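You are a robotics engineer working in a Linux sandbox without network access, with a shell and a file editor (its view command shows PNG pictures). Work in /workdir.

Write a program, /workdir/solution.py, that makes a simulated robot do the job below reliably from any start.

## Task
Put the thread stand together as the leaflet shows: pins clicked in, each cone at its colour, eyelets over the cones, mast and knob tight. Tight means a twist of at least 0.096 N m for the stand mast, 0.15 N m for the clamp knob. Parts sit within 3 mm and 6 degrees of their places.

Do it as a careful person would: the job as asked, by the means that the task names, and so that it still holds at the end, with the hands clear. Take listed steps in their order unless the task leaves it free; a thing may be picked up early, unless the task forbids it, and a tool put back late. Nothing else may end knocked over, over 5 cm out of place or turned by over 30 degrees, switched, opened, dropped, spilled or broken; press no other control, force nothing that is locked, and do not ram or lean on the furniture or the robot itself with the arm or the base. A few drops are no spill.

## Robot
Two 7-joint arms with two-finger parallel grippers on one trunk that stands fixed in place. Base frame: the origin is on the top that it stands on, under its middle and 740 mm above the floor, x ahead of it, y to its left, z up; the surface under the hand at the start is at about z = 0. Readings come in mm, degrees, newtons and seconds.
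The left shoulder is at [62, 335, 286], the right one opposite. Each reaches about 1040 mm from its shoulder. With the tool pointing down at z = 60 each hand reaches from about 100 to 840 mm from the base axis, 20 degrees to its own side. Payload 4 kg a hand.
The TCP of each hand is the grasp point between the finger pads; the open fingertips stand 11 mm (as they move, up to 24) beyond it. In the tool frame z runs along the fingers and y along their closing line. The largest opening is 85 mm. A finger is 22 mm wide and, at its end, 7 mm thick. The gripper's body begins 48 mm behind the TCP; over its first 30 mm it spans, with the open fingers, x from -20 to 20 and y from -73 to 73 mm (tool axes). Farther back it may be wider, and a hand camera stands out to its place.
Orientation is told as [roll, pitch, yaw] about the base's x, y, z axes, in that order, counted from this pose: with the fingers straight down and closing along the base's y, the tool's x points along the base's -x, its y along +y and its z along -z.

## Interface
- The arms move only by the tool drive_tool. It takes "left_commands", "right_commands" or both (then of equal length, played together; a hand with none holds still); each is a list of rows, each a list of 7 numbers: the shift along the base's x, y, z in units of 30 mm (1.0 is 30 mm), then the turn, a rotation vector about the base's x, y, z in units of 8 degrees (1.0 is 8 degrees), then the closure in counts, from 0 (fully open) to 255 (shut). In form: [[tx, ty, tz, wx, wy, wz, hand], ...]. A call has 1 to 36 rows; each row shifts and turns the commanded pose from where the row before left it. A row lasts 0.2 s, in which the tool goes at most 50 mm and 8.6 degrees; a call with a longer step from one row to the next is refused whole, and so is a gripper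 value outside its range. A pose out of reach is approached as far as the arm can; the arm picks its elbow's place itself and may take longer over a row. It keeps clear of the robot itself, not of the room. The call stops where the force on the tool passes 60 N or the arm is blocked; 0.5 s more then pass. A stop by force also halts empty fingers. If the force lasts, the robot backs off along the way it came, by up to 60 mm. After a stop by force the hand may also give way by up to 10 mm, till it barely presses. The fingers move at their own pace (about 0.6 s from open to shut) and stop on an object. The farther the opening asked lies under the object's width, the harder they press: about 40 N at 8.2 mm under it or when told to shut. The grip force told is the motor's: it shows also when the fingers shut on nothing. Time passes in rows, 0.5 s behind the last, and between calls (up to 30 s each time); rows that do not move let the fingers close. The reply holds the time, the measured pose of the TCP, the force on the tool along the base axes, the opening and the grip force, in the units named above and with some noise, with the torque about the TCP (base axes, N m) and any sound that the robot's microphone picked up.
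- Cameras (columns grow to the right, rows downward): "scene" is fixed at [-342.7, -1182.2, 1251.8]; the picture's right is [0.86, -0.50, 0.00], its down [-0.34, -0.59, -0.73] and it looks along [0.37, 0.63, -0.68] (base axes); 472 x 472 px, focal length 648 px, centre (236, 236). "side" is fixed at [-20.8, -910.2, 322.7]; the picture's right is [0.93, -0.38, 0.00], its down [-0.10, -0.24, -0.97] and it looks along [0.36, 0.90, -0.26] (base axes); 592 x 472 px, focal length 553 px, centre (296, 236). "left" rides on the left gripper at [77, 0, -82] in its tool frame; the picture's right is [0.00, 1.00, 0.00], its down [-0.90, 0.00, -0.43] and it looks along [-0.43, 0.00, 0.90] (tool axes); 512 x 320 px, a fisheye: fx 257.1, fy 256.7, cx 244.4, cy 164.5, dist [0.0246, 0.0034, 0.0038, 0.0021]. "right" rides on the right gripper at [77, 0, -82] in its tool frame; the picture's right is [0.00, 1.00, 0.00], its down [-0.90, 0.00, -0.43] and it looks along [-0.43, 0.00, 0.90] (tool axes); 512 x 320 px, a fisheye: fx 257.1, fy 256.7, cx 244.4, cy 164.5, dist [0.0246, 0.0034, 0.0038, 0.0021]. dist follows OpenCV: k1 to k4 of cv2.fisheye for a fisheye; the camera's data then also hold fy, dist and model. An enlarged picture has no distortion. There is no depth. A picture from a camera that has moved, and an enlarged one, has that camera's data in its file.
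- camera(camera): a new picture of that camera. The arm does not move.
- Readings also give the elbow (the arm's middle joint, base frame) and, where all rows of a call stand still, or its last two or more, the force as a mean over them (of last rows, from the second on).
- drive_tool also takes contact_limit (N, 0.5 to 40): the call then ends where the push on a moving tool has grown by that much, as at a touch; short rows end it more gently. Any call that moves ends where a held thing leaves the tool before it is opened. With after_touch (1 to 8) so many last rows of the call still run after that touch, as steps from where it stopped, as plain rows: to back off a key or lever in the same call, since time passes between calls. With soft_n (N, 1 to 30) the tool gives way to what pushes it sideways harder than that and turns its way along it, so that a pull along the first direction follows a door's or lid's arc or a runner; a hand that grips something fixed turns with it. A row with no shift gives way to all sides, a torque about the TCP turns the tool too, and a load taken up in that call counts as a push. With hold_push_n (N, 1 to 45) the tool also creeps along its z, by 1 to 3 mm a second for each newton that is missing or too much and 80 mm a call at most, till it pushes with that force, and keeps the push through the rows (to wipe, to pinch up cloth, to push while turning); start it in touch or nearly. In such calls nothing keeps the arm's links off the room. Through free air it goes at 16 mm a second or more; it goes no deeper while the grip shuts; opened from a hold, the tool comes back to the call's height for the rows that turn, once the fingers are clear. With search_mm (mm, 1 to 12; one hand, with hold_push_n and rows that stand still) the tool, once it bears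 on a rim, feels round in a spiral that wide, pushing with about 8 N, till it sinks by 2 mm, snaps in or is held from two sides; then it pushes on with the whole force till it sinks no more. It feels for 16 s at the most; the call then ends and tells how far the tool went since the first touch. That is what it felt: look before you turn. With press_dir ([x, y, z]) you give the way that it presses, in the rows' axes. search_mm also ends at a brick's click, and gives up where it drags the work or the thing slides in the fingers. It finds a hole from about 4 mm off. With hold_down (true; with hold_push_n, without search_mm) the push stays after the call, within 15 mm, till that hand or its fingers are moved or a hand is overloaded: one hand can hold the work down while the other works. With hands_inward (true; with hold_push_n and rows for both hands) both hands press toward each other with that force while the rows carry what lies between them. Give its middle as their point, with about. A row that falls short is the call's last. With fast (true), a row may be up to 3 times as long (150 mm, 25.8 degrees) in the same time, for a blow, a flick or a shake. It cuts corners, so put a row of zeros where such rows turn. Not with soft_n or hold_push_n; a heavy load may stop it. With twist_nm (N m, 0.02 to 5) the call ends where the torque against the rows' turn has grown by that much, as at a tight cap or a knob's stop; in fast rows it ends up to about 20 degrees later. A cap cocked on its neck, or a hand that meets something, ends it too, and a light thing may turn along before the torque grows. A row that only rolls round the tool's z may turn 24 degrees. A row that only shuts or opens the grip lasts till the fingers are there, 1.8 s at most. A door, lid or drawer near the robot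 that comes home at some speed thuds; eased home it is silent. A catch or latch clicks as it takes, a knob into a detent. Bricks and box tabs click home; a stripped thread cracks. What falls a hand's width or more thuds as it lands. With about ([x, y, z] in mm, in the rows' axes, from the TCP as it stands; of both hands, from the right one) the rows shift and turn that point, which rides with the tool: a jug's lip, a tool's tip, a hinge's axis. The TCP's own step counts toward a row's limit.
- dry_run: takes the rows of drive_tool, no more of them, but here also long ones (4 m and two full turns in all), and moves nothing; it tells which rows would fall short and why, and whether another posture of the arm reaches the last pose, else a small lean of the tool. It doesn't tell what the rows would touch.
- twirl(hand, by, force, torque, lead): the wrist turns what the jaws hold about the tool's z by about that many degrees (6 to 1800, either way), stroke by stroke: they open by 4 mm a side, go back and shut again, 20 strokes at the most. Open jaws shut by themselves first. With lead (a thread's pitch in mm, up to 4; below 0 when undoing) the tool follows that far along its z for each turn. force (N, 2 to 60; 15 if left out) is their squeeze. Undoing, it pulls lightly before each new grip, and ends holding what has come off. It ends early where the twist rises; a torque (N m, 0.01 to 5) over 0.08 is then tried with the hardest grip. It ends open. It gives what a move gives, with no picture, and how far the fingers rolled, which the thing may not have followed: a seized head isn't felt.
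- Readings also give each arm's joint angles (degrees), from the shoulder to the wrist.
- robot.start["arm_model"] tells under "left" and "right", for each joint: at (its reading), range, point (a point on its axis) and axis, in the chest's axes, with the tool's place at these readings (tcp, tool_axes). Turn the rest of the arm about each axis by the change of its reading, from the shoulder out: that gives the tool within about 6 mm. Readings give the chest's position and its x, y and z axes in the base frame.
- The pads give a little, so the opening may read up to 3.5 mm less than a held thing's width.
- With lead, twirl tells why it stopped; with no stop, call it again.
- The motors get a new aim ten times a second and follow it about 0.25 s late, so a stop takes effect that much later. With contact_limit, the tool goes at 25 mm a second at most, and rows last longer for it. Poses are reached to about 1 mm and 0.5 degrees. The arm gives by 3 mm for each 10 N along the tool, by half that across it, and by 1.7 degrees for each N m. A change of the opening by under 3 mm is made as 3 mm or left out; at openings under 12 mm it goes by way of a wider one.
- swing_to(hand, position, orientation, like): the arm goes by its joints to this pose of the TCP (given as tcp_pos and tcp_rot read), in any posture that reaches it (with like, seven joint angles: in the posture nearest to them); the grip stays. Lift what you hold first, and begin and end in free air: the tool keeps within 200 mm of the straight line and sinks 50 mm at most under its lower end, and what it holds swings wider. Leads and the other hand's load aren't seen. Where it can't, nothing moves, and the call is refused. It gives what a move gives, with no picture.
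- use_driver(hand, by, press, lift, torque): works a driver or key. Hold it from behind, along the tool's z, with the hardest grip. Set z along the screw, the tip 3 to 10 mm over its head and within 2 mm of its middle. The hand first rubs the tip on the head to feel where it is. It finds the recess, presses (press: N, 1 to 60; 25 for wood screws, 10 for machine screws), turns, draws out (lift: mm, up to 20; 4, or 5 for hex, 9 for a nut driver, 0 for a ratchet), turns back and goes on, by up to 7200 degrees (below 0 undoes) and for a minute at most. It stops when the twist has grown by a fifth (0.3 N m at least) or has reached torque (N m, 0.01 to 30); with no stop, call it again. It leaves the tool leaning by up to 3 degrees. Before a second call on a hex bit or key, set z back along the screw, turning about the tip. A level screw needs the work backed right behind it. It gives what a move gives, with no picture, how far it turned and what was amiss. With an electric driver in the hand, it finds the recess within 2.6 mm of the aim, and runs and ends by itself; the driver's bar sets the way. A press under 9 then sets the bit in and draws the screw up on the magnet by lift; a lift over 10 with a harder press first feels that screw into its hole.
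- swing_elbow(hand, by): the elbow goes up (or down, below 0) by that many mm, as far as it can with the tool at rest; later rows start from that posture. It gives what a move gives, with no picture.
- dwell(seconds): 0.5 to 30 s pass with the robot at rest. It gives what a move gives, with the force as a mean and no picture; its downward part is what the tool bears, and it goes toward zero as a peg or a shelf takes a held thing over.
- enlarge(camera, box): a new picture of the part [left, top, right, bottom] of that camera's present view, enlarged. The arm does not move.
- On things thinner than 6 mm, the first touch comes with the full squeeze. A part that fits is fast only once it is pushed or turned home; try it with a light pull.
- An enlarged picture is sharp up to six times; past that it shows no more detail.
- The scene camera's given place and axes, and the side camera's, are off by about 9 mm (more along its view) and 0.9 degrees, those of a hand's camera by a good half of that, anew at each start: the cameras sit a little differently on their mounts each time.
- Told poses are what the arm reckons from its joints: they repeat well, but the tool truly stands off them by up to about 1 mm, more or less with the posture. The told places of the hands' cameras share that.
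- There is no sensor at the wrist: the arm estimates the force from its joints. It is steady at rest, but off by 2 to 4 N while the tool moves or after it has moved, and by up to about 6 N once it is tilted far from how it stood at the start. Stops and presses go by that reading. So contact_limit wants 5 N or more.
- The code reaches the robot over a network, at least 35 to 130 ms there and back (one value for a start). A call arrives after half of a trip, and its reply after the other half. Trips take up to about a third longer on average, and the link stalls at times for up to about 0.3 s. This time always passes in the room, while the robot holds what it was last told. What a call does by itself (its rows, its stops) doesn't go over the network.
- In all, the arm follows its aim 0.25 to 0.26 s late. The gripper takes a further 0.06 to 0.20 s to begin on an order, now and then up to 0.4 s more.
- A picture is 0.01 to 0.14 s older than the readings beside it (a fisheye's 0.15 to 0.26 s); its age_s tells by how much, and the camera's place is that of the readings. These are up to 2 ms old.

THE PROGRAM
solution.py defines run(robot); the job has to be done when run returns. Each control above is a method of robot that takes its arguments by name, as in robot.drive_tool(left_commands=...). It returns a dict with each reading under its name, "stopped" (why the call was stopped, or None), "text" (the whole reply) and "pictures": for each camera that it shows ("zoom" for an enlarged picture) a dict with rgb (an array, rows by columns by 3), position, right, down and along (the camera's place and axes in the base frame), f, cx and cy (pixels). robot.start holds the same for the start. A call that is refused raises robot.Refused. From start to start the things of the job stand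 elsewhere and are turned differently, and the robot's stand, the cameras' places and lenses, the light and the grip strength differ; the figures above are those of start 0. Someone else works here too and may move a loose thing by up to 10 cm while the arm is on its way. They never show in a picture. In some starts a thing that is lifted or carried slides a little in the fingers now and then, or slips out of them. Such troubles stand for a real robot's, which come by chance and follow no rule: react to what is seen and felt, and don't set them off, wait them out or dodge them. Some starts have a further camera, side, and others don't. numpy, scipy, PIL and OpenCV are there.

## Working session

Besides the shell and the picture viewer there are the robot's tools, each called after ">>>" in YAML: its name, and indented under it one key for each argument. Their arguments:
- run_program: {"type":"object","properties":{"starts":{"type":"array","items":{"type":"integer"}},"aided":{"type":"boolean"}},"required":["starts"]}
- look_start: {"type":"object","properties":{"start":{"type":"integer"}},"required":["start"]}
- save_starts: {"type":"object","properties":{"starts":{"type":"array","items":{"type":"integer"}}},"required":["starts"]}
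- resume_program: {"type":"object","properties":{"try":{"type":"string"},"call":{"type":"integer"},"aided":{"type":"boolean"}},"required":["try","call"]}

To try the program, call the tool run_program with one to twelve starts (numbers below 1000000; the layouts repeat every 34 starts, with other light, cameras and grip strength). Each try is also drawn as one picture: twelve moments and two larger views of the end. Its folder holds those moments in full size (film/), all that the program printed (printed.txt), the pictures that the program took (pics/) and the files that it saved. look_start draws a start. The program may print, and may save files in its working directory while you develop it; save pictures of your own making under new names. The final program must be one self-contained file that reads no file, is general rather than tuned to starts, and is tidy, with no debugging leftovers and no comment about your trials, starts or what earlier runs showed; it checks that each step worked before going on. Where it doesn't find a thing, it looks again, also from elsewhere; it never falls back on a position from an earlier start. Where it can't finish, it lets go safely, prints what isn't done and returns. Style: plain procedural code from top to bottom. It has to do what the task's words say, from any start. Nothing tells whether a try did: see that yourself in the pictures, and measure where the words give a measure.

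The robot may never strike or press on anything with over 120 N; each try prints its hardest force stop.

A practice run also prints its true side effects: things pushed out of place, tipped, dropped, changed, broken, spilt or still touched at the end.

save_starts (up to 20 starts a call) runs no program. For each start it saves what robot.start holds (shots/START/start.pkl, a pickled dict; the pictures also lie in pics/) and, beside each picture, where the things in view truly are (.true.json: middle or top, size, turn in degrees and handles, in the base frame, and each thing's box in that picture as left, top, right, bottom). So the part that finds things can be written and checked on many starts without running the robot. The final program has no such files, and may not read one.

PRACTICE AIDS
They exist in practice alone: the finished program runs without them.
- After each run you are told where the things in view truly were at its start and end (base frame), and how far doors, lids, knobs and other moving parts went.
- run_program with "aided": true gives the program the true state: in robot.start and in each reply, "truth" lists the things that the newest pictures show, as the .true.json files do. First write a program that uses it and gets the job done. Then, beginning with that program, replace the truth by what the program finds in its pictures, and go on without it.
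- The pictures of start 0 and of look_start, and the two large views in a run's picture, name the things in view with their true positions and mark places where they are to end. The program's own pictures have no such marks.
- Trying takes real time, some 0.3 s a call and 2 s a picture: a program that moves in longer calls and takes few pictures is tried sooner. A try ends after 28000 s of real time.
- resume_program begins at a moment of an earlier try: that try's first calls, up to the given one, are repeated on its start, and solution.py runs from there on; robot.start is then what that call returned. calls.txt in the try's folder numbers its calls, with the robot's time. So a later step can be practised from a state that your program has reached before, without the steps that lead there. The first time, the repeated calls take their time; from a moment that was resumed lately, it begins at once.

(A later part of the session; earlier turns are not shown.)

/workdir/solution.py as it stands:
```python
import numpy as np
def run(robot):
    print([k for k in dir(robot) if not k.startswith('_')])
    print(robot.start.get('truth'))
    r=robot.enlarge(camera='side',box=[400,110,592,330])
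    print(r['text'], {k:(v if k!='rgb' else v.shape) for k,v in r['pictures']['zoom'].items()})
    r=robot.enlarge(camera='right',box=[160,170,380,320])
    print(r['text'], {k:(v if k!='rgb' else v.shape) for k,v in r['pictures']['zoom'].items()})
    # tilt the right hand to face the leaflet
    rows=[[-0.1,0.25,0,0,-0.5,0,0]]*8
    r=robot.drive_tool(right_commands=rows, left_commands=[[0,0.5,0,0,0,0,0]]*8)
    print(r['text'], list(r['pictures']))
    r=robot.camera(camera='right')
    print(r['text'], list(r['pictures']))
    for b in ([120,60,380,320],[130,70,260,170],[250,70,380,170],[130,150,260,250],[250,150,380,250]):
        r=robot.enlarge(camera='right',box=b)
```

>>> run_program:
  starts: [0]
  aided: true

```text
start 0: the program ran to its end; ended at 3 s after 9 calls; force stops 0; side effects: none; picture: runs/003_start0/film.png
truly, at the start (base frame, mm): stand base middle [216.0, 14.0, 17.0], turned 52.0 degrees; felt pad middle [388.0, -282.0, 5.0], turned -48.0 degrees; cone insert middle [240.0, 320.0, 22.0], turned 89.0 degrees; thread cone middle [425.0, 405.0, 54.0], turned -7.0 degrees; felt pad middle [217.0, -375.0, 5.0], turned -36.0 degrees; cone insert middle [210.0, 241.0, 22.0], turned -120.0 degrees; thread cone middle [564.0, 153.0, 54.0], turned 84.0 degrees; felt pad middle [211.0, -244.0, 5.0], turned -50.0 degrees; cone insert middle [464.0, 321.0, 22.0], turned 19.0 degrees; thread cone middle [256.0, 397.0, 54.0], turned -129.0 degrees; felt pad middle [330.0, -455.0, 5.0], turned 40.0 degrees; cone insert middle [537.0, 298.0, 22.0], turned -7.0 degrees; thread cone middle [446.0, 186.0, 54.0], turned 76.0 degrees; guide bar middle [460.0, -2.0, 5.0], turned -94.0 degrees; spool pin middle [495.0, -210.0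, 56.0], turned 0.0 degrees; spool pin middle [495.0, -255.0, 56.0], turned 0.0 degrees
truly, at the end (base frame, mm): stand base middle [216.0, 14.0, 17.0], turned 52.0 degrees; felt pad middle [388.0, -282.0, 5.0], turned -48.0 degrees; cone insert middle [240.0, 320.0, 22.0], turned 89.0 degrees; thread cone middle [425.0, 405.0, 54.0], turned -7.0 degrees; felt pad middle [217.0, -375.0, 5.0], turned -36.0 degrees; cone insert middle [210.0, 241.0, 22.0], turned -120.0 degrees; thread cone middle [564.0, 153.0, 54.0], turned 84.0 degrees; felt pad middle [211.0, -244.0, 5.0], turned -50.0 degrees; cone insert middle [464.0, 321.0, 22.0], turned 19.0 degrees; thread cone middle [256.0, 397.0, 54.0], turned -129.0 degrees; felt pad middle [330.0, -455.0, 5.0], turned 40.0 degrees; cone insert middle [537.0, 298.0, 22.0], turned -7.0 degrees; thread cone middle [446.0, 186.0, 54.0], turned 76.0 degrees; guide bar middle [460.0, -2.0, 5.0], turned -94.0 degrees; spool pin middle [495.0, -210.0, 56.0], turned 0.0 degrees; spool pin middle [495.0, -255.0, 56.0], turned 0.0 degrees
 9.0]}, {'name': 'cone insert', 'centre': [464.0, 321.0, 22.0], 'size': [34.0, 34.0, 44.0], 'yaw': 19.0, 'tilt': 0, 'foot_top_z': [0.0, 44.0]}, {'name': 'thread cone', 'centre': [256.0, 397.0, 54.0], 'size': [56.0, 56.0, 108.0], 'yaw': -129.0, 'tilt': 0, 'foot_top_z': [0.0, 108.0]}, {'name': 'felt pad', 'centre': [330.0, -455.0, 5.0], 'size': [58.0, 58.0, 9.0], 'yaw': 40.0, 'tilt': 0, 'foot_top_z': [0.0, 9.0]}, {'name': 'cone insert', 'centre': [537.0, 298.0, 22.0], 'size': [34.0, 34.0, 44.0], 'yaw': -7.0, 'tilt': 0, 'foot_top_z': [0.0, 44.0]}, {'name': 'thread cone', 'centre': [446.0, 186.0, 54.0], 'size': [56.0, 56.0, 108.0], 'yaw': 76.0, 'tilt': 0, 'foot_top_z': [0.0, 108.0]}, {'name': 'guide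 bar', 'centre': [460.0, -2.0, 5.0], 'size': [260.0, 78.0, 10.0], 'yaw': -94.0, 'tilt': 0, 'foot_top_z': [0.0, 10.0]}, {'name': 'spool pin', 'centre': [495.0, -210.0, 56.0], 'size': [8.0, 8.0, 100.0], 'yaw': 0.0, 'tilt': 0, 'foot_top_z': [6.0, 106.0]}, {'name': 'spool pin', 'centre': [495.0, -255.0, 56.0], 'size': [8.0, 8.0, 100.0], 'yaw': 0.0, 'tilt': 0, 'foot_top_z': [6.0, 106.0]}]
2.15 times; it has an f, cx and cy of its own {'position': array([ -20.8, -910.2,  322.7]), 'right': array([ 0.9267, -0.3759,  0.    ]), 'down': array([-0.0962, -0.2373, -0.9667]), 'along': array([ 0.3633,  0.8958, -0.2561]), 'f': 1185.6, 'cx': -43.1, 'cy': 270.3, 'age_s': 0.095, 'rgb': (472, 592, 3)}
1.90 times; it has an f, cx and cy of its own {'position': array([ 330.1, -214.2,  428.9]), 'right': array([-1.6e-03,  1.0e+00,  5.0e-04]), 'down': array([0.9028, 0.0012, 0.4302]), 'along': array([ 0.4302,  0.0012, -0.9028]), 'f': 488.9, 'cx': 188.3, 'cy': 64.7, 'age_s': 0.212, 'rgb': (512, 512, 3)}
t: 2.3
left_tcp_pos: [363.3, 217.6, 348.3]
left_tcp_rot: [-0.1, 0.0, 0.1]
left_force: [-0.3, -0.4, 0.8]
left_moment: [0.09, -0.09, 0.05]
left_opening: 85.2
left_gripper_force: 0.0
left_joint angles: [12.2, 1.9, -8.1, 97.0, 0.2, 81.0, 159.6]
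left_elbow: [74.0, 332.9, 706.0]
right_tcp_pos: [382.7, -154.6, 347.6]
right_tcp_rot: [-0.1, -32.1, 0.1]
right_force: [0.4, -1.3, 0.7]
right_moment: [0.07, -0.22, 0.05]
right_opening: 85.2
right_gripper_force: 0.1
right_joint angles: [-35.9, -22.1, -56.9, 114.4, -7.9, 48.0, 159.9]
right_elbow: [-76.9, -241.1, 674.0]
left joints allow a turn about the tool's z of: [10.0, -330.0]
right joints allow a turn about the tool's z of: [100.0, -40.0]
chest position: [-0.0, -0.1, 285.7]
chest axes: [[1.0, 0.0, 0.0], [0.0, 1.0, 0.0], [0.0, 0.0, 1.0]] []
taken ['right']
```

```bash
cd /workdir; ls -R runs/003_start0; cat runs/003_start0/calls.txt; head -c 600 runs/003_start0/printed.txt; ls pics
```

```text
runs/003_start0:
calls.txt
film
film.png
pics
printed.txt
solution.py

runs/003_start0/film:
00_0s.png
01_0s.png
02_0s.png
03_0s.png
04_0s.png
05_0s.png
06_3s.png
07_3s.png
08_3s.png
09_3s.png
10_3s.png
11_3s.png

runs/003_start0/pics:
000_left.json
000_left.png
000_right.json
000_right.png
000_scene.json
000_scene.png
000_side.json
000_side.png
001_zoom.json
001_zoom.png
002_zoom.json
002_zoom.png
004_right.json
004_right.png
005_zoom.json
005_zoom.png
006_zoom.json
006_zoom.png
007_zoom.json
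007_zoom.png
008_zoom.json
008_zoom.png
009_zoom.json
009_zoom.png
1 0.1 s enlarge
2 0.1 s enlarge
3 2.3 s drive_tool
4 2.4 s camera
5 2.4 s enlarge
6 2.5 s enlarge
7 2.5 s enlarge
8 2.6 s enlarge
9 2.6 s enlarge
['Refused', 'start']
[{'name': 'stand base', 'centre': [216.0, 14.0, 17.0], 'size': [330.0, 116.0, 34.0], 'yaw': 52.0, 'tilt': 0, 'foot_top_z': [0.0, 34.0]}, {'name': 'felt pad', 'centre': [388.0, -282.0, 5.0], 'size': [58.0, 58.0, 9.0], 'yaw': -48.0, 'tilt': 0, 'foot_top_z': [0.0, 9.0]}, {'name': 'cone insert', 'centre': [240.0, 320.0, 22.0], 'size': [34.0, 34.0, 44.0], 'yaw': 89.0, 'tilt': 0, 'foot_top_z': [0.0, 44.0]}, {'name': 'thread cone', 'centre': [425.0, 405.0, 54.0], 'size': [56.0, 56.0, 108.0], 'yaw': -7.0, 'tilt': 0, 'foot_top_z': [0.0, 108.0]}, {'name': 'felt pad', 'centre': [217.
```

View /workdir/runs/003_start0/film.png

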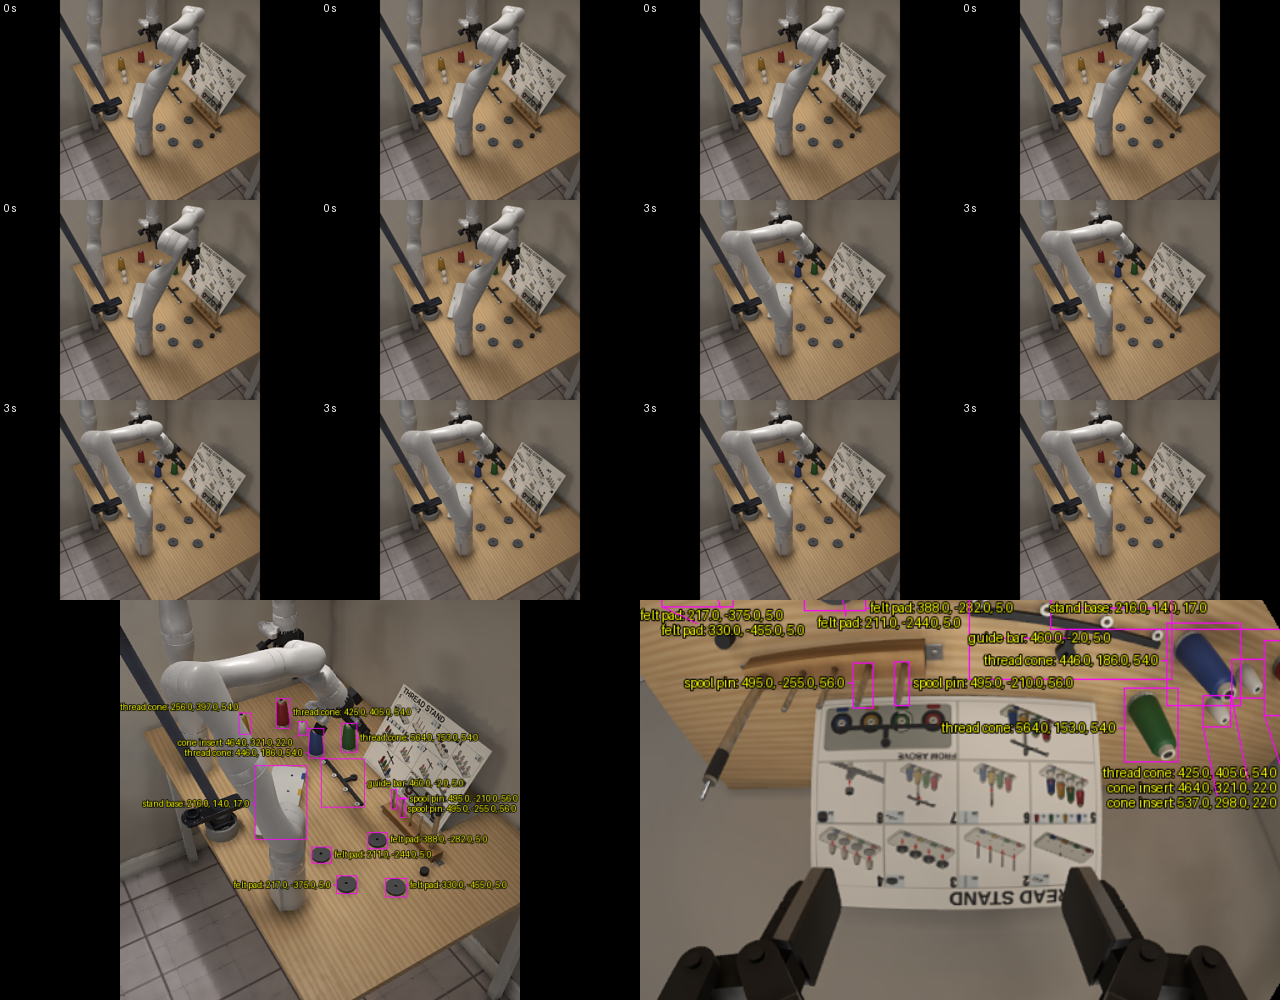

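```bash
cd /workdir; python3 -c "
import cv2,numpy as np
ims=[cv2.rotate(cv2.imread(f'runs/003_start0/pics/00{i}_zoom.png'),cv2.ROTATE_180) for i in (9,8,7,6)]
print([i.shape for i in ims])
m=np.vstack([np.hstack(ims[:2]),np.hstack(ims[2:])])
cv2.imwrite('tmp/leaf.png',cv2.resize(m,None,fx=1.6,fy=1.6,interpolation=cv2.INTER_CUBIC))
"
```

```text
[(512, 512, 3), (512, 512, 3), (512, 512, 3), (512, 512, 3)]
```

View /workdir/tmp/leaf.png

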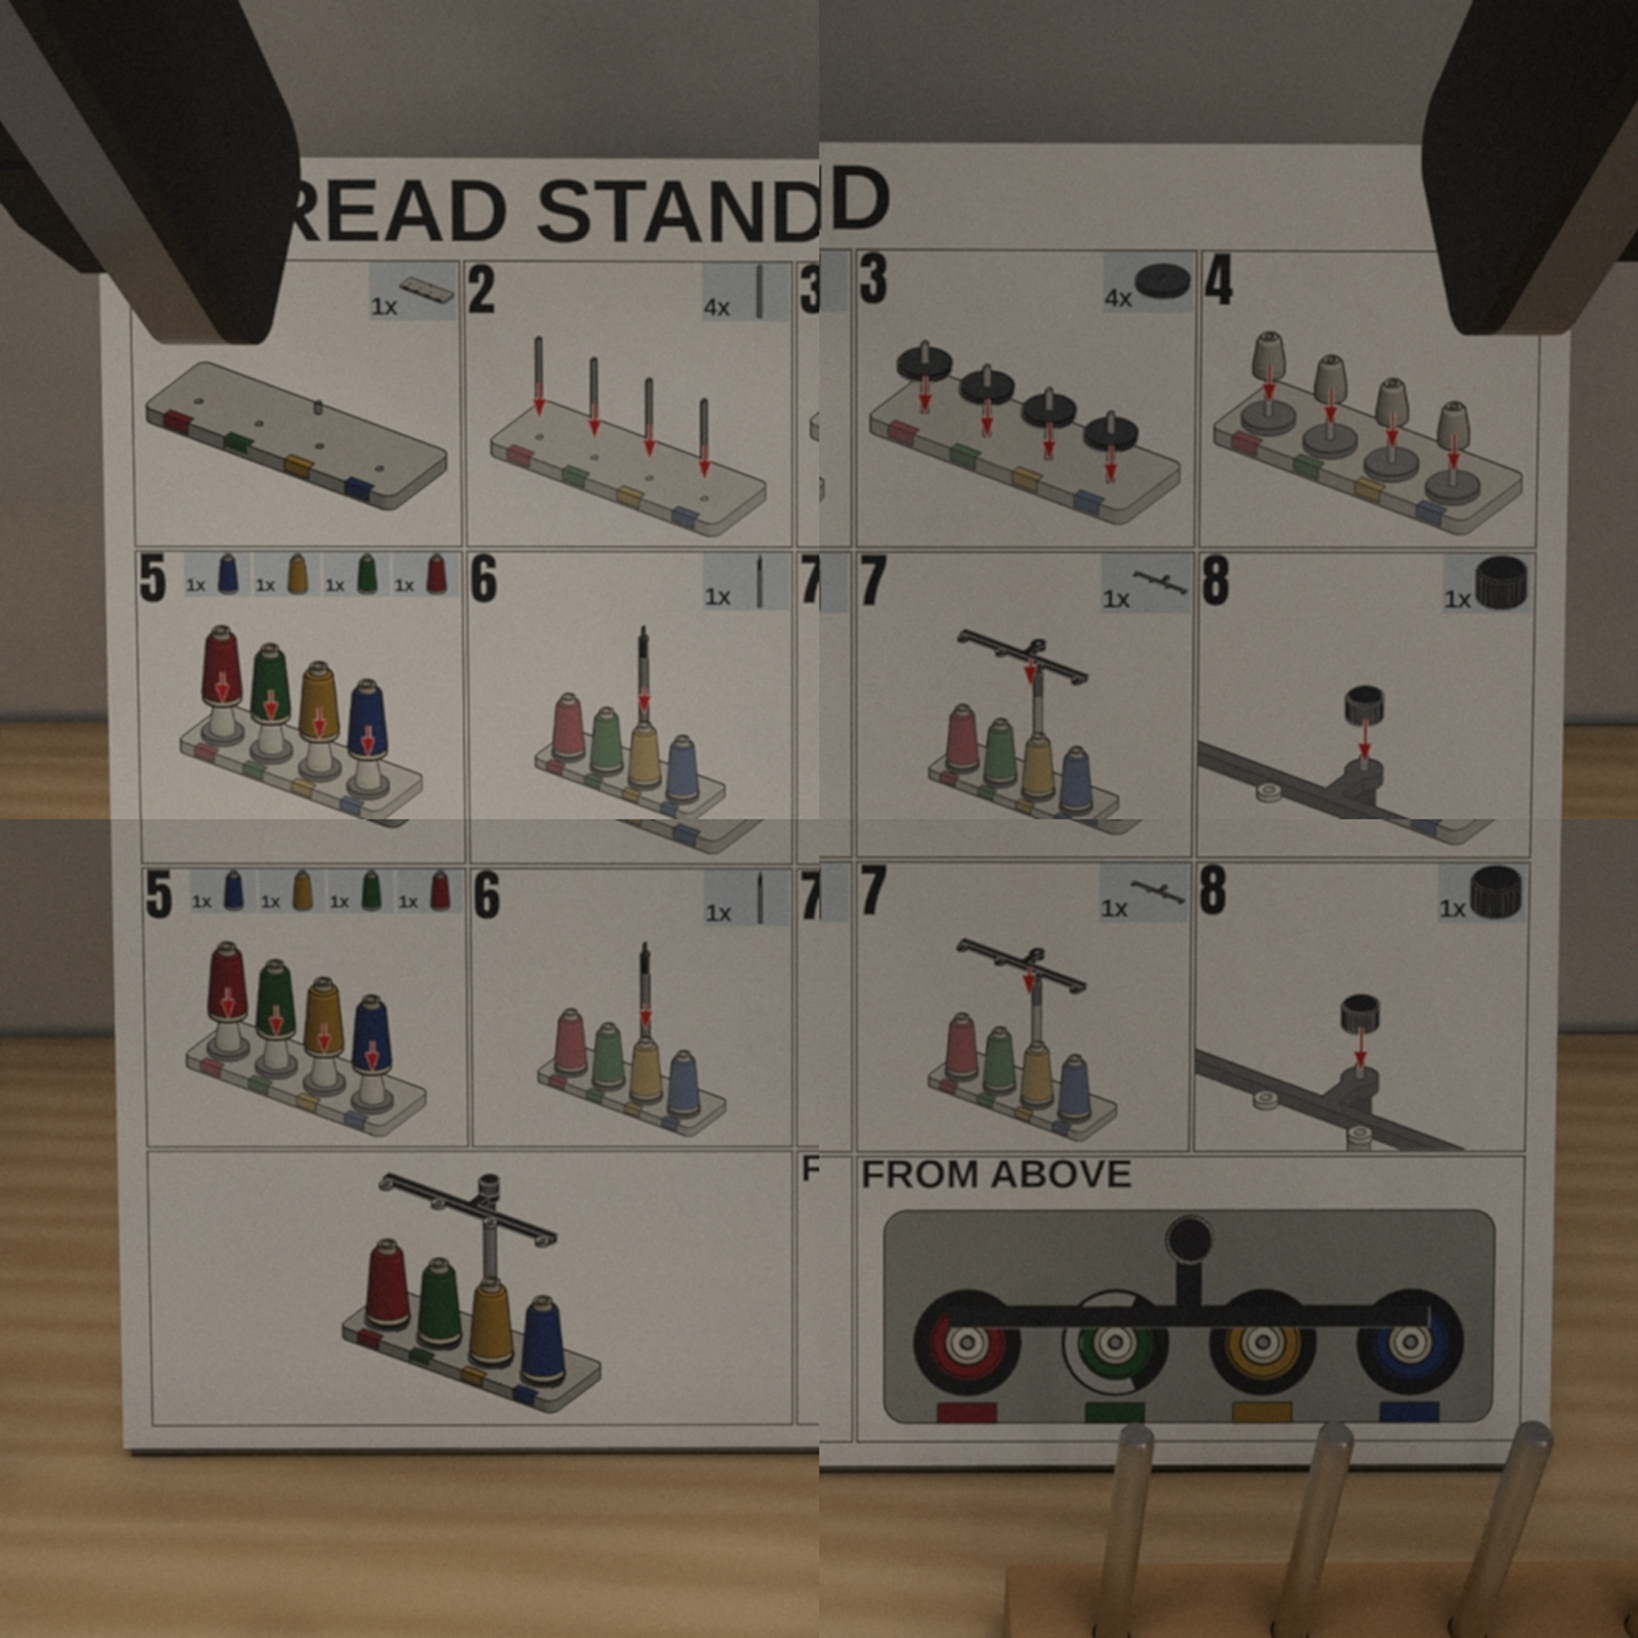

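```bash
cd /workdir; python3 -c "
import cv2,numpy as np
ims=[cv2.imread(f'shots/{i}/pics/000_scene.png') for i in range(12,34)]
for i,m in enumerate(ims): cv2.putText(m,str(i+12),(5,25),0,0.9,(0,255,255),2)
ims+= [ims[0]*0]*2
n=6
rows=[np.hstack(ims[r*n:(r+1)*n]) for r in range(4)]
cv2.imwrite(f'tmp/all_scene2.png',cv2.resize(np.vstack(rows),None,fx=0.7,fy=0.7,interpolation=cv2.INTER_AREA))
ims=[cv2.imread(f'shots/5/pics/000_{c}.png') for c in ('left','right')]
s=cv2.imread('shots/5/pics/000_side.png'); sc=cv2.imread('shots/5/pics/000_scene.png')
top=np.hstack(ims); bot=np.hstack([s,sc]); 
W=max(top.shape[1],bot.shape[1])
pad=lambda m: np.pad(m,((0,0),(0,W-m.shape[1]),(0,0)))
cv2.imwrite('tmp/s5.png',np.vstack([pad(top),pad(bot)]))
import pickle
for i in range(34):
    s=pickle.load(open(f'shots/{i}/start.pkl','rb'))
    print(i,s['left_tcp_pos'],s['left_tcp_rot'],s['left_joint angles'],s['right_tcp_pos'],s['right_tcp_rot'],s['right_joint angles'],s['chest position'],list(s['pictures']), s['pictures']['left']['f'],s['pictures']['left']['cx'],s['pictures']['left']['cy'])
"
```

```text
0 [363.4, 97.6, 347.9] [0.0, 0.0, 0.0] [24.8, 10.4, -15.2, 87.8, 2.7, 82.1, 139.8] [406.8, -214.1, 347.3] [0.0, 0.0, 0.1] [-34.6, 19.7, -72.5, 89.5, 18.8, 84.6, 141.3] [-0.0, -0.1, 285.7] ['scene', 'right', 'left', 'side'] 257.1 244.4 164.5
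1 [429.7, 164.2, 287.3] [0.0, -0.2, 0.0] [-2.6, 18.0, -35.8, 92.5, 11.0, 72.9, 145.0] [413.0, -202.6, 331.6] [0.0, 0.1, 0.1] [-30.9, 22.1, -71.7, 90.4, 21.1, 82.9, 137.9] [-0.1, -0.0, 285.8] ['scene', 'right', 'left', 'side'] 257.1 244.4 164.5
2 [429.9, 165.6, 294.0] [0.0, 0.0, 0.1] [1.3, 16.7, -29.8, 91.6, 8.5, 74.0, 147.4] [441.5, -127.8, 252.9] [0.0, -0.1, 0.0] [2.0, 23.9, -37.1, 92.0, 15.2, 69.2, 137.8] [-0.0, 0.1, 285.8] ['scene', 'right', 'left', 'side'] 257.1 244.4 164.5
3 [428.6, 166.8, 245.6] [0.0, 0.0, 0.0] [-4.2, 20.6, -37.9, 97.9, 13.7, 66.1, 142.5] [434.1, -152.3, 294.0] [0.0, -0.1, -0.1] [-1.7, 19.3, -37.3, 89.8, 12.1, 74.8, 142.7] [0.2, 0.1, 285.7] ['scene', 'right', 'left', 'side'] 257.1 244.4 164.5
4 [510.5, 278.7, 267.4] [0.0, 0.0, 0.0] [-21.0, 27.5, -42.5, 85.8, 18.9, 74.1, 156.6] [441.9, -127.3, 260.0] [0.0, 0.0, 0.0] [2.4, 23.6, -36.8, 90.8, 14.8, 70.5, 138.2] [0.2, -0.1, 285.9] ['scene', 'right', 'left', 'side'] 257.1 244.4 164.5
5 [368.3, 77.5, 348.3] [-0.1, -0.1, 0.2] [25.4, 12.7, -17.7, 85.0, 3.9, 82.7, 136.7] [394.9, -235.9, 338.6] [0.0, 0.0, 0.0] [-25.2, 8.9, -47.2, 94.0, 6.6, 79.9, 157.2] [0.1, -0.1, 285.7] ['scene', 'right', 'left', 'side'] 257.1 244.4 164.5
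6 [440.2, 132.9, 268.2] [0.0, -0.1, 0.0] [1.7, 22.4, -36.4, 90.7, 13.8, 71.4, 139.6] [430.2, -163.0, 288.5] [0.0, 0.0, 0.0] [-8.7, 20.2, -45.3, 91.8, 14.8, 74.1, 141.0] [0.0, 0.0, 285.8] ['scene', 'right', 'left', 'side'] 257.1 244.4 164.5
7 [476.0, 408.3, 300.7] [0.0, -0.1, 0.1] [36.4, 28.1, 73.6, 89.8, -27.2, 82.5, -141.1] [366.1, -87.5, 338.2] [0.0, 0.0, 0.0] [22.3, 12.1, -20.0, 87.8, 4.2, 80.7, 137.4] [-0.2, -0.0, 285.8] ['scene', 'right', 'left', 'side'] 257.1 244.4 164.5
8 [416.6, 195.3, 260.3] [0.0, 0.0, 0.1] [-6.6, 16.0, -34.7, 100.0, 9.9, 67.1, 149.0] [425.2, -175.1, 349.8] [0.0, 0.0, 0.0] [-11.0, 16.6, -45.8, 84.3, 11.8, 84.1, 145.2] [0.0, 0.0, 285.9] ['scene', 'right', 'left', 'side'] 257.1 244.4 164.5
9 [437.4, 140.6, 258.0] [0.0, 0.0, 0.0] [1.8, 21.8, -34.6, 93.1, 13.0, 69.1, 140.9] [425.5, -173.7, 338.7] [0.1, 0.0, 0.0] [-11.0, 17.0, -46.0, 85.9, 12.2, 82.2, 144.6] [0.1, 0.0, 286.0] ['scene', 'right', 'left', 'side'] 257.1 244.4 164.5
10 [542.4, 21.7, 301.7] [0.0, 0.1, 0.0] [24.6, 39.2, -18.3, 52.8, 11.4, 89.5, 140.9] [421.5, -468.6, 312.6] [0.0, 0.0, -0.1] [16.8, 13.6, 48.3, 94.0, -10.4, 77.0, -147.0] [0.1, -0.1, 285.9] ['scene', 'right', 'left', 'side'] 257.1 244.4 164.5
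11 [464.8, 281.6, 283.7] [0.0, 0.0, 0.0] [-37.9, 29.8, -69.4, 91.8, 28.4, 78.3, 145.0] [454.3, -70.5, 265.7] [0.0, -0.1, 0.1] [18.6, 26.0, -22.7, 82.8, 10.2, 73.1, 138.0] [0.1, 0.0, 285.8] ['scene', 'right', 'left', 'side'] 257.1 244.4 164.5
12 [433.8, 151.1, 268.3] [0.0, 0.0, 0.1] [-2.5, 21.0, -38.7, 93.1, 13.8, 70.8, 141.0] [460.9, -288.6, 277.3] [0.1, 0.0, 0.0] [-42.7, 39.9, -85.6, 93.4, 40.0, 84.5, 133.9] [-0.2, -0.1, 285.8] ['scene', 'right', 'left', 'side'] 257.1 244.4 164.5
13 [464.4, 395.3, 333.2] [0.1, 0.1, 0.0] [40.0, 24.0, 73.8, 87.4, -22.9, 85.9, -145.9] [450.5, -91.0, 312.8] [0.0, 0.0, -0.1] [15.2, 22.7, -24.6, 79.1, 9.4, 80.2, 140.2] [0.1, 0.0, 286.0] ['scene', 'right', 'left', 'side'] 257.1 244.4 164.5
14 [443.2, 122.9, 305.6] [0.0, 0.0, 0.0] [7.5, 20.6, -29.8, 84.4, 10.3, 77.7, 142.1] [491.3, -232.3, 242.6] [0.0, 0.0, 0.0] [-23.5, 32.6, -57.8, 90.7, 28.6, 72.6, 141.1] [-0.2, -0.0, 285.8] ['scene', 'right', 'left', 'side'] 257.1 244.4 164.5
15 [478.8, 580.5, 259.7] [0.0, 0.0, 0.0] [-15.5, 27.3, 24.5, 81.4, -11.4, 73.7, -139.1] [374.6, -35.1, 275.9] [0.0, 0.0, 0.0] [38.0, 18.7, -6.8, 89.9, 2.3, 71.5, 134.8] [-0.2, 0.1, 285.8] ['scene', 'right', 'left', 'side'] 257.1 244.4 164.5
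16 [494.6, 226.1, 242.2] [0.0, 0.0, 0.1] [-9.7, 26.0, -34.2, 90.3, 15.4, 68.4, 152.5] [445.7, -114.2, 321.0] [0.0, 0.0, 0.0] [6.1, 21.8, -34.2, 80.8, 12.2, 81.0, 139.7] [0.1, -0.1, 285.8] ['scene', 'right', 'left', 'side'] 257.1 244.4 164.5
17 [379.6, 260.0, 323.7] [0.0, 0.0, 0.0] [-52.1, 29.7, -96.8, 99.0, 29.6, 85.5, 131.8] [366.1, -87.2, 337.5] [0.0, 0.0, 0.0] [26.0, 11.8, -15.3, 88.0, 3.1, 80.6, 138.5] [-0.1, 0.1, 285.7] ['scene', 'right', 'left', 'side'] 257.1 244.4 164.5
18 [431.1, 159.7, 337.7] [0.0, 0.0, 0.0] [-4.1, 17.4, -39.3, 84.3, 11.0, 82.2, 144.6] [491.4, -233.2, 267.0] [0.0, -0.1, -0.1] [-24.9, 32.2, -61.0, 87.9, 28.7, 76.8, 141.0] [0.0, -0.0, 285.8] ['scene', 'right', 'left', 'side'] 257.1 244.4 164.5
19 [453.1, 300.9, 268.3] [0.0, -0.1, 0.1] [-41.9, 28.1, -68.4, 96.3, 27.1, 74.2, 148.1] [374.2, -38.3, 292.8] [0.0, 0.0, -0.1] [37.1, 17.8, -7.6, 88.1, 2.4, 74.3, 134.9] [-0.0, 0.0, 285.6] ['scene', 'right', 'left', 'side'] 257.1 244.4 164.5
20 [438.6, 138.6, 285.2] [0.0, 0.1, 0.0] [5.0, 20.0, -30.2, 89.2, 10.3, 73.7, 143.3] [492.9, -230.4, 293.3] [0.0, -0.2, -0.1] [-25.7, 32.6, -64.9, 84.0, 29.6, 81.9, 140.2] [-0.0, -0.2, 285.8] ['scene', 'right', 'left', 'side'] 257.1 244.4 164.5
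21 [443.5, 121.0, 277.5] [0.0, 0.0, 0.0] [5.3, 22.6, -33.4, 87.9, 12.8, 73.3, 139.6] [522.4, -281.9, 243.9] [0.1, 0.0, -0.1] [-28.4, 35.9, -58.3, 86.1, 31.0, 75.3, 147.1] [-0.0, -0.0, 285.6] ['scene', 'right', 'left', 'side'] 257.1 244.4 164.5
22 [447.6, 106.0, 274.8] [0.1, 0.0, 0.1] [9.7, 23.6, -30.0, 86.2, 12.1, 73.5, 138.9] [501.6, -209.8, 285.9] [0.0, 0.0, -0.1] [-18.1, 31.2, -55.3, 82.2, 25.6, 79.8, 142.2] [-0.0, -0.1, 286.0] ['scene', 'right', 'left', 'side'] 257.1 244.4 164.5
23 [509.6, 188.7, 242.5] [0.0, -0.1, 0.0] [-9.9, 31.8, -44.3, 85.2, 22.8, 72.2, 142.9] [413.6, -199.1, 342.0] [0.0, 0.1, 0.1] [-30.1, 21.9, -71.7, 88.4, 20.8, 84.8, 137.8] [-0.0, -0.1, 285.7] ['scene', 'right', 'left', 'side'] 257.1 244.4 164.5
24 [473.1, 442.0, 302.1] [0.1, 0.2, -0.3] [9.2, 18.5, 34.0, 87.8, -10.3, 77.1, -153.9] [457.1, -48.7, 248.8] [0.0, 0.0, 0.0] [21.3, 28.7, -22.1, 81.7, 11.0, 71.7, 135.5] [-0.2, -0.1, 285.8] ['scene', 'right', 'left', 'side'] 257.1 244.4 164.5
25 [478.0, 470.2, 249.3] [0.0, -0.1, -0.1] [13.9, 25.3, 48.1, 92.8, -19.7, 70.8, -141.9] [376.1, 3.5, 301.6] [0.0, 0.0, 0.0] [46.7, 21.2, 0.6, 81.1, -0.2, 77.7, 133.8] [-0.1, -0.0, 285.9] ['scene', 'right', 'left', 'side'] 257.1 244.4 164.5
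26 [505.2, 397.1, 312.6] [0.0, -0.1, 0.1] [26.9, 25.2, 55.3, 82.8, -20.7, 82.6, -151.7] [458.1, -39.2, 247.8] [0.0, 0.0, 0.0] [25.7, 28.9, -16.6, 80.6, 8.4, 71.7, 137.0] [-0.1, 0.1, 286.0] ['scene', 'right', 'left', 'side'] 257.1 244.4 164.5
27 [431.0, 331.1, 344.5] [-0.1, -0.1, 0.0] [-54.6, 34.9, -93.8, 89.1, 34.9, 92.8, 142.0] [372.2, -54.9, 334.2] [0.0, -0.1, 0.0] [31.7, 15.1, -12.9, 84.2, 3.5, 81.0, 135.3] [-0.1, 0.1, 285.8] ['scene', 'right', 'left', 'side'] 257.1 244.4 164.5
28 [428.5, 166.4, 274.6] [0.0, 0.0, 0.0] [-4.2, 18.8, -37.7, 94.3, 12.1, 71.0, 144.1] [472.3, -269.1, 335.3] [0.0, 0.0, 0.0] [-36.5, 31.8, -76.2, 82.7, 30.7, 89.0, 142.1] [-0.1, 0.1, 285.7] ['scene', 'right', 'left', 'side'] 257.1 244.4 164.5
29 [427.4, 336.3, 247.8] [0.0, -0.1, 0.0] [-54.2, 36.4, -84.6, 103.2, 37.5, 76.2, 140.5] [450.0, -95.4, 262.9] [0.0, 0.0, 0.0] [11.5, 25.0, -29.1, 86.3, 12.5, 71.9, 137.8] [-0.1, 0.0, 285.7] ['scene', 'right', 'left', 'side'] 257.1 244.4 164.5
30 [374.8, 29.5, 271.5] [0.0, 0.0, -0.1] [40.0, 19.3, -4.9, 89.7, 1.7, 71.0, 134.9] [516.6, -393.9, 275.9] [0.0, 0.0, 0.1] [29.2, 30.4, 60.6, 85.7, -26.6, 79.4, -147.0] [-0.1, -0.0, 285.8] ['scene', 'right', 'left', 'side'] 257.1 244.4 164.5
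31 [367.6, 79.4, 328.0] [0.0, 0.0, 0.0] [24.7, 13.2, -18.3, 88.4, 4.2, 79.2, 136.7] [455.5, -296.5, 332.3] [0.0, -0.1, 0.0] [-44.8, 33.3, -84.1, 86.7, 33.1, 89.4, 141.5] [-0.1, 0.0, 285.8] ['scene', 'right', 'left', 'side'] 257.1 244.4 164.5
32 [382.1, 255.5, 347.0] [0.0, 0.1, -0.1] [124.8, -33.1, 73.8, 97.8, 31.6, 92.1, 127.5] [452.0, -83.9, 257.6] [0.0, 0.0, 0.0] [16.3, 25.4, -23.7, 85.5, 10.5, 71.3, 138.6] [-0.0, 0.0, 285.7] ['scene', 'right', 'left', 'side'] 257.1 244.4 164.5
33 [442.7, 124.0, 279.6] [0.0, 0.0, 0.0] [1.6, 23.3, -38.8, 87.9, 15.0, 74.1, 137.7] [422.9, -180.9, 341.4] [0.0, -0.1, 0.0] [-20.0, 19.6, -59.0, 86.3, 16.9, 83.5, 140.6] [-0.1, 0.1, 285.8] ['scene', 'right', 'left', 'side'] 257.1 244.4 164.5
```

View /workdir/tmp/all_scene2.png

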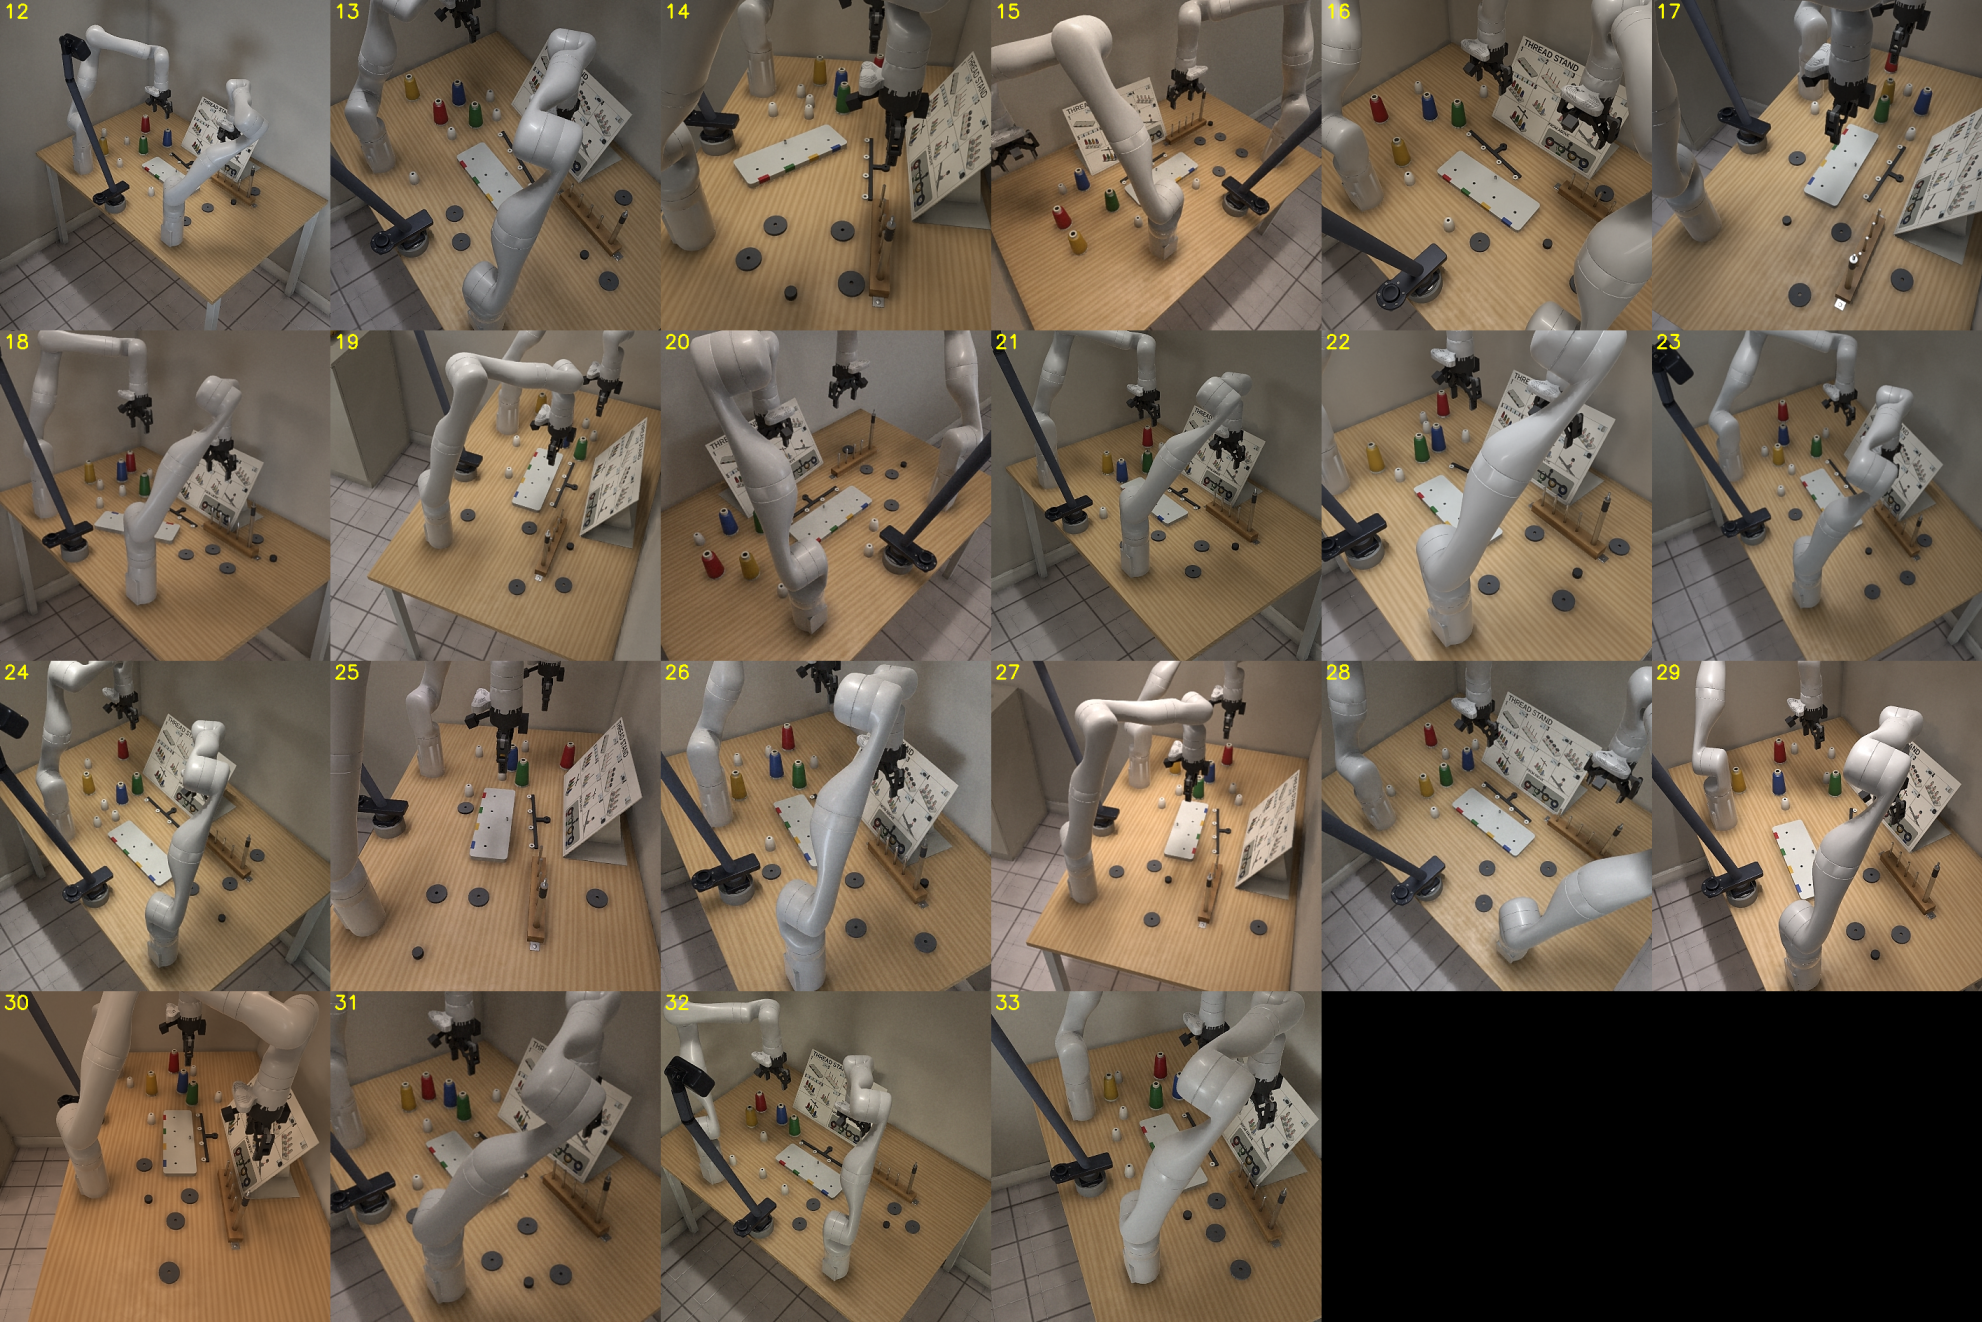

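View /workdir/tmp/s5.png

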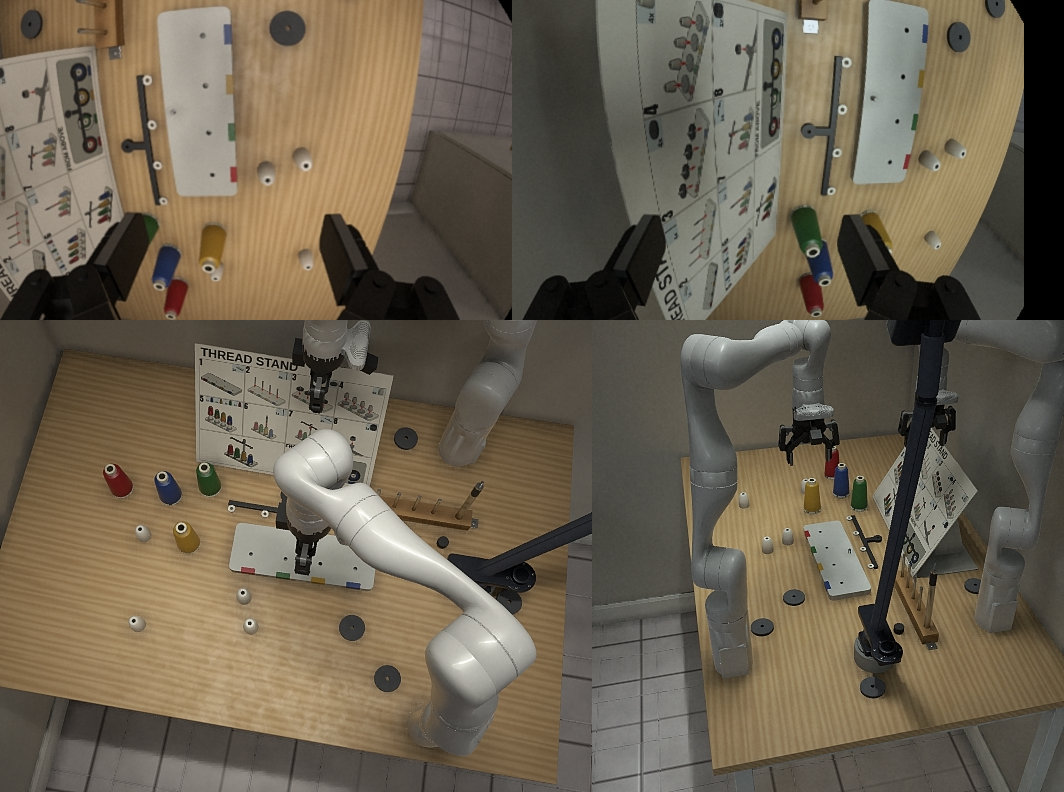

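```bash
cd /workdir; mkdir -p dev; cat > dev/lib0.py <<'E'
import numpy as np, cv2, time, pickle
from scipy.spatial.transform import Rotation as Rot
DOWN=np.diag([-1.,1.,-1.])
S={}
def rz(d): return Rot.from_euler('z',d,degrees=True).as_matrix()
def ori(yaw=0,pitch=0,roll=0): return Rot.from_euler('xyz',[roll,pitch,yaw],degrees=True).as_matrix()@DOWN
def init(robot):
    S['robot']=robot; S['r']=robot.start; S['grip']={'left':0,'right':0}
def call(name,**kw):
    r=getattr(S['robot'],name)(**kw)
    if 'left_tcp_pos' in r: S['r']=r
    return r
def pose(h):
    r=S['r']; a=r[h+'_tcp_rot']
    return np.array(r[h+'_tcp_pos'],float), ori(a[2],a[1],a[0])
def show(h,tag=''):
    r=S['r']; extra=[l for l in r['text'].split('\n') if not l.startswith(('left_','right_','chest','t:','left joints','right joints'))]
    print(tag,'t',r['t'],r[h+'_tcp_pos'],r[h+'_tcp_rot'],'F',r[h+'_force'],'M',r[h+'_moment'],'op',r[h+'_opening'],r[h+'_gripper_force'],'q',[int(x) for x in r[h+'_joint angles']],r['stopped'] or '',extra or '')
def move(h,p=None,R=None,grip=None,step=40,turn=8,still=0,**kw):
    p0,R0=pose(h)
    p=p0 if p is None else np.array(p,float); R=R0 if R is None else R
    if grip is not None: S['grip'][h]=grip
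    w=Rot.from_matrix(R@R0.T).as_rotvec(degrees=True)
    n=max(1,int(np.ceil(max(np.linalg.norm(p-p0)/step,np.linalg.norm(w)/turn))))
    rows=[[*((p-p0)/n/30),*(w/n/8),S['grip'][h]]]*n+[[0]*6+[S['grip'][h]]]*still
    rows=[[float(x) for x in r] for r in rows]
    for i in range(0,len(rows),36):
        r=call('drive_tool',**{h+'_commands':rows[i:i+36]},**kw)
        if r['stopped']: break
    return r
def project(pic,P):
    d=np.atleast_2d(P)-pic['position']; c=np.stack([d@pic['right'],d@pic['down'],d@pic['along']],-1)
    if 'dist' in pic:
        r=np.hypot(c[:,0],c[:,1]); th=np.arctan2(r,c[:,2]); k=pic['dist']
        td=th*(1+k[0]*th**2+k[1]*th**4+k[2]*th**6+k[3]*th**8); s=td/np.maximum(r,1e-9)
        return np.stack([pic['f']*s*c[:,0]+pic['cx'],pic['fy']*s*c[:,1]+pic['cy']],-1)
    return np.stack([pic['f']*c[:,0]/c[:,2]+pic['cx'],pic['f']*c[:,1]/c[:,2]+pic['cy']],-1)
def snap(h):
    return call('camera',camera=h)['pictures'][h]
def campic(h):
    p,R=pose(h); m=S['robot'].start['pictures'][h]; a=S['robot'].start[h+'_tcp_rot']
    Rs=ori(a[2],a[1],a[0]); T=R@Rs.T
    pic={k:v for k,v in m.items() if k!='rgb'}
    pic['position']=p+T@(m['position']-np.array(S['robot'].start[h+'_tcp_pos']))
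    for k in ('right','down','along'): pic[k]=T@m[k]
    return pic
def zoom(h,P,half):
    pic=campic(h); u,v=project(pic,np.array(P,float))[0]; s=pic['f']*half/np.linalg.norm(P-pic['position'])
    box=[int(max(0,u-s)),int(max(0,v-s)),int(min(512,u+s)),int(min(320,v+s))]
    r=call('enlarge',camera=h,box=box); z=r['pictures']['zoom']
    print('zoom',box,r['text'],z['rgb'].shape,z['f'],z['cx'],z['cy'])
    return z
def truth(name):
    return [t for t in S['robot'].start['truth'] if t['name']==name]
E
cat > dev/e1.py <<'E'
def run(robot):
    init(robot)
    b=np.array(truth('stand base')[0]['centre'])
    move('left',[330,330,300]); show('left')
    move('right',[335,80,260],still=2); show('right')
    snap('right'); zoom('right',b,170)
    move('right',[335,80,130],still=2); show('right')
    snap('right'); zoom('right',b+[0,40,3],40); zoom('right',b+[35,0,10],20)
    move('right',[470,108,110],still=2); show('right')
    snap('right'); zoom('right',np.array([480,108,10]),50)
    move('right',[400,-200,260],still=2); show('right')
    snap('right'); zoom('right',np.array([495,-200,80]),130); zoom('right',np.array([495,-290,180]),50)
    move('right',[354,-183,100],still=2); show('right')
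    snap('right'); zoom('right',np.array([354,-183,9]),40)
    move('left',[280,294,140],still=2); show('left')
    snap('left'); zoom('left',np.array([280,294,22]),35)
    move('left',[280,294,200],still=2); show('left')
    move('left',[366,306,200],still=2); show('left')
    snap('left'); zoom('left',np.array([366,306,60]),65)
    print(robot.dry_run(right_commands=[[-9,0,-2,0,0,0,0]]))
E
cat dev/lib0.py dev/e1.py > solution.py
```

```text
(no output)
```

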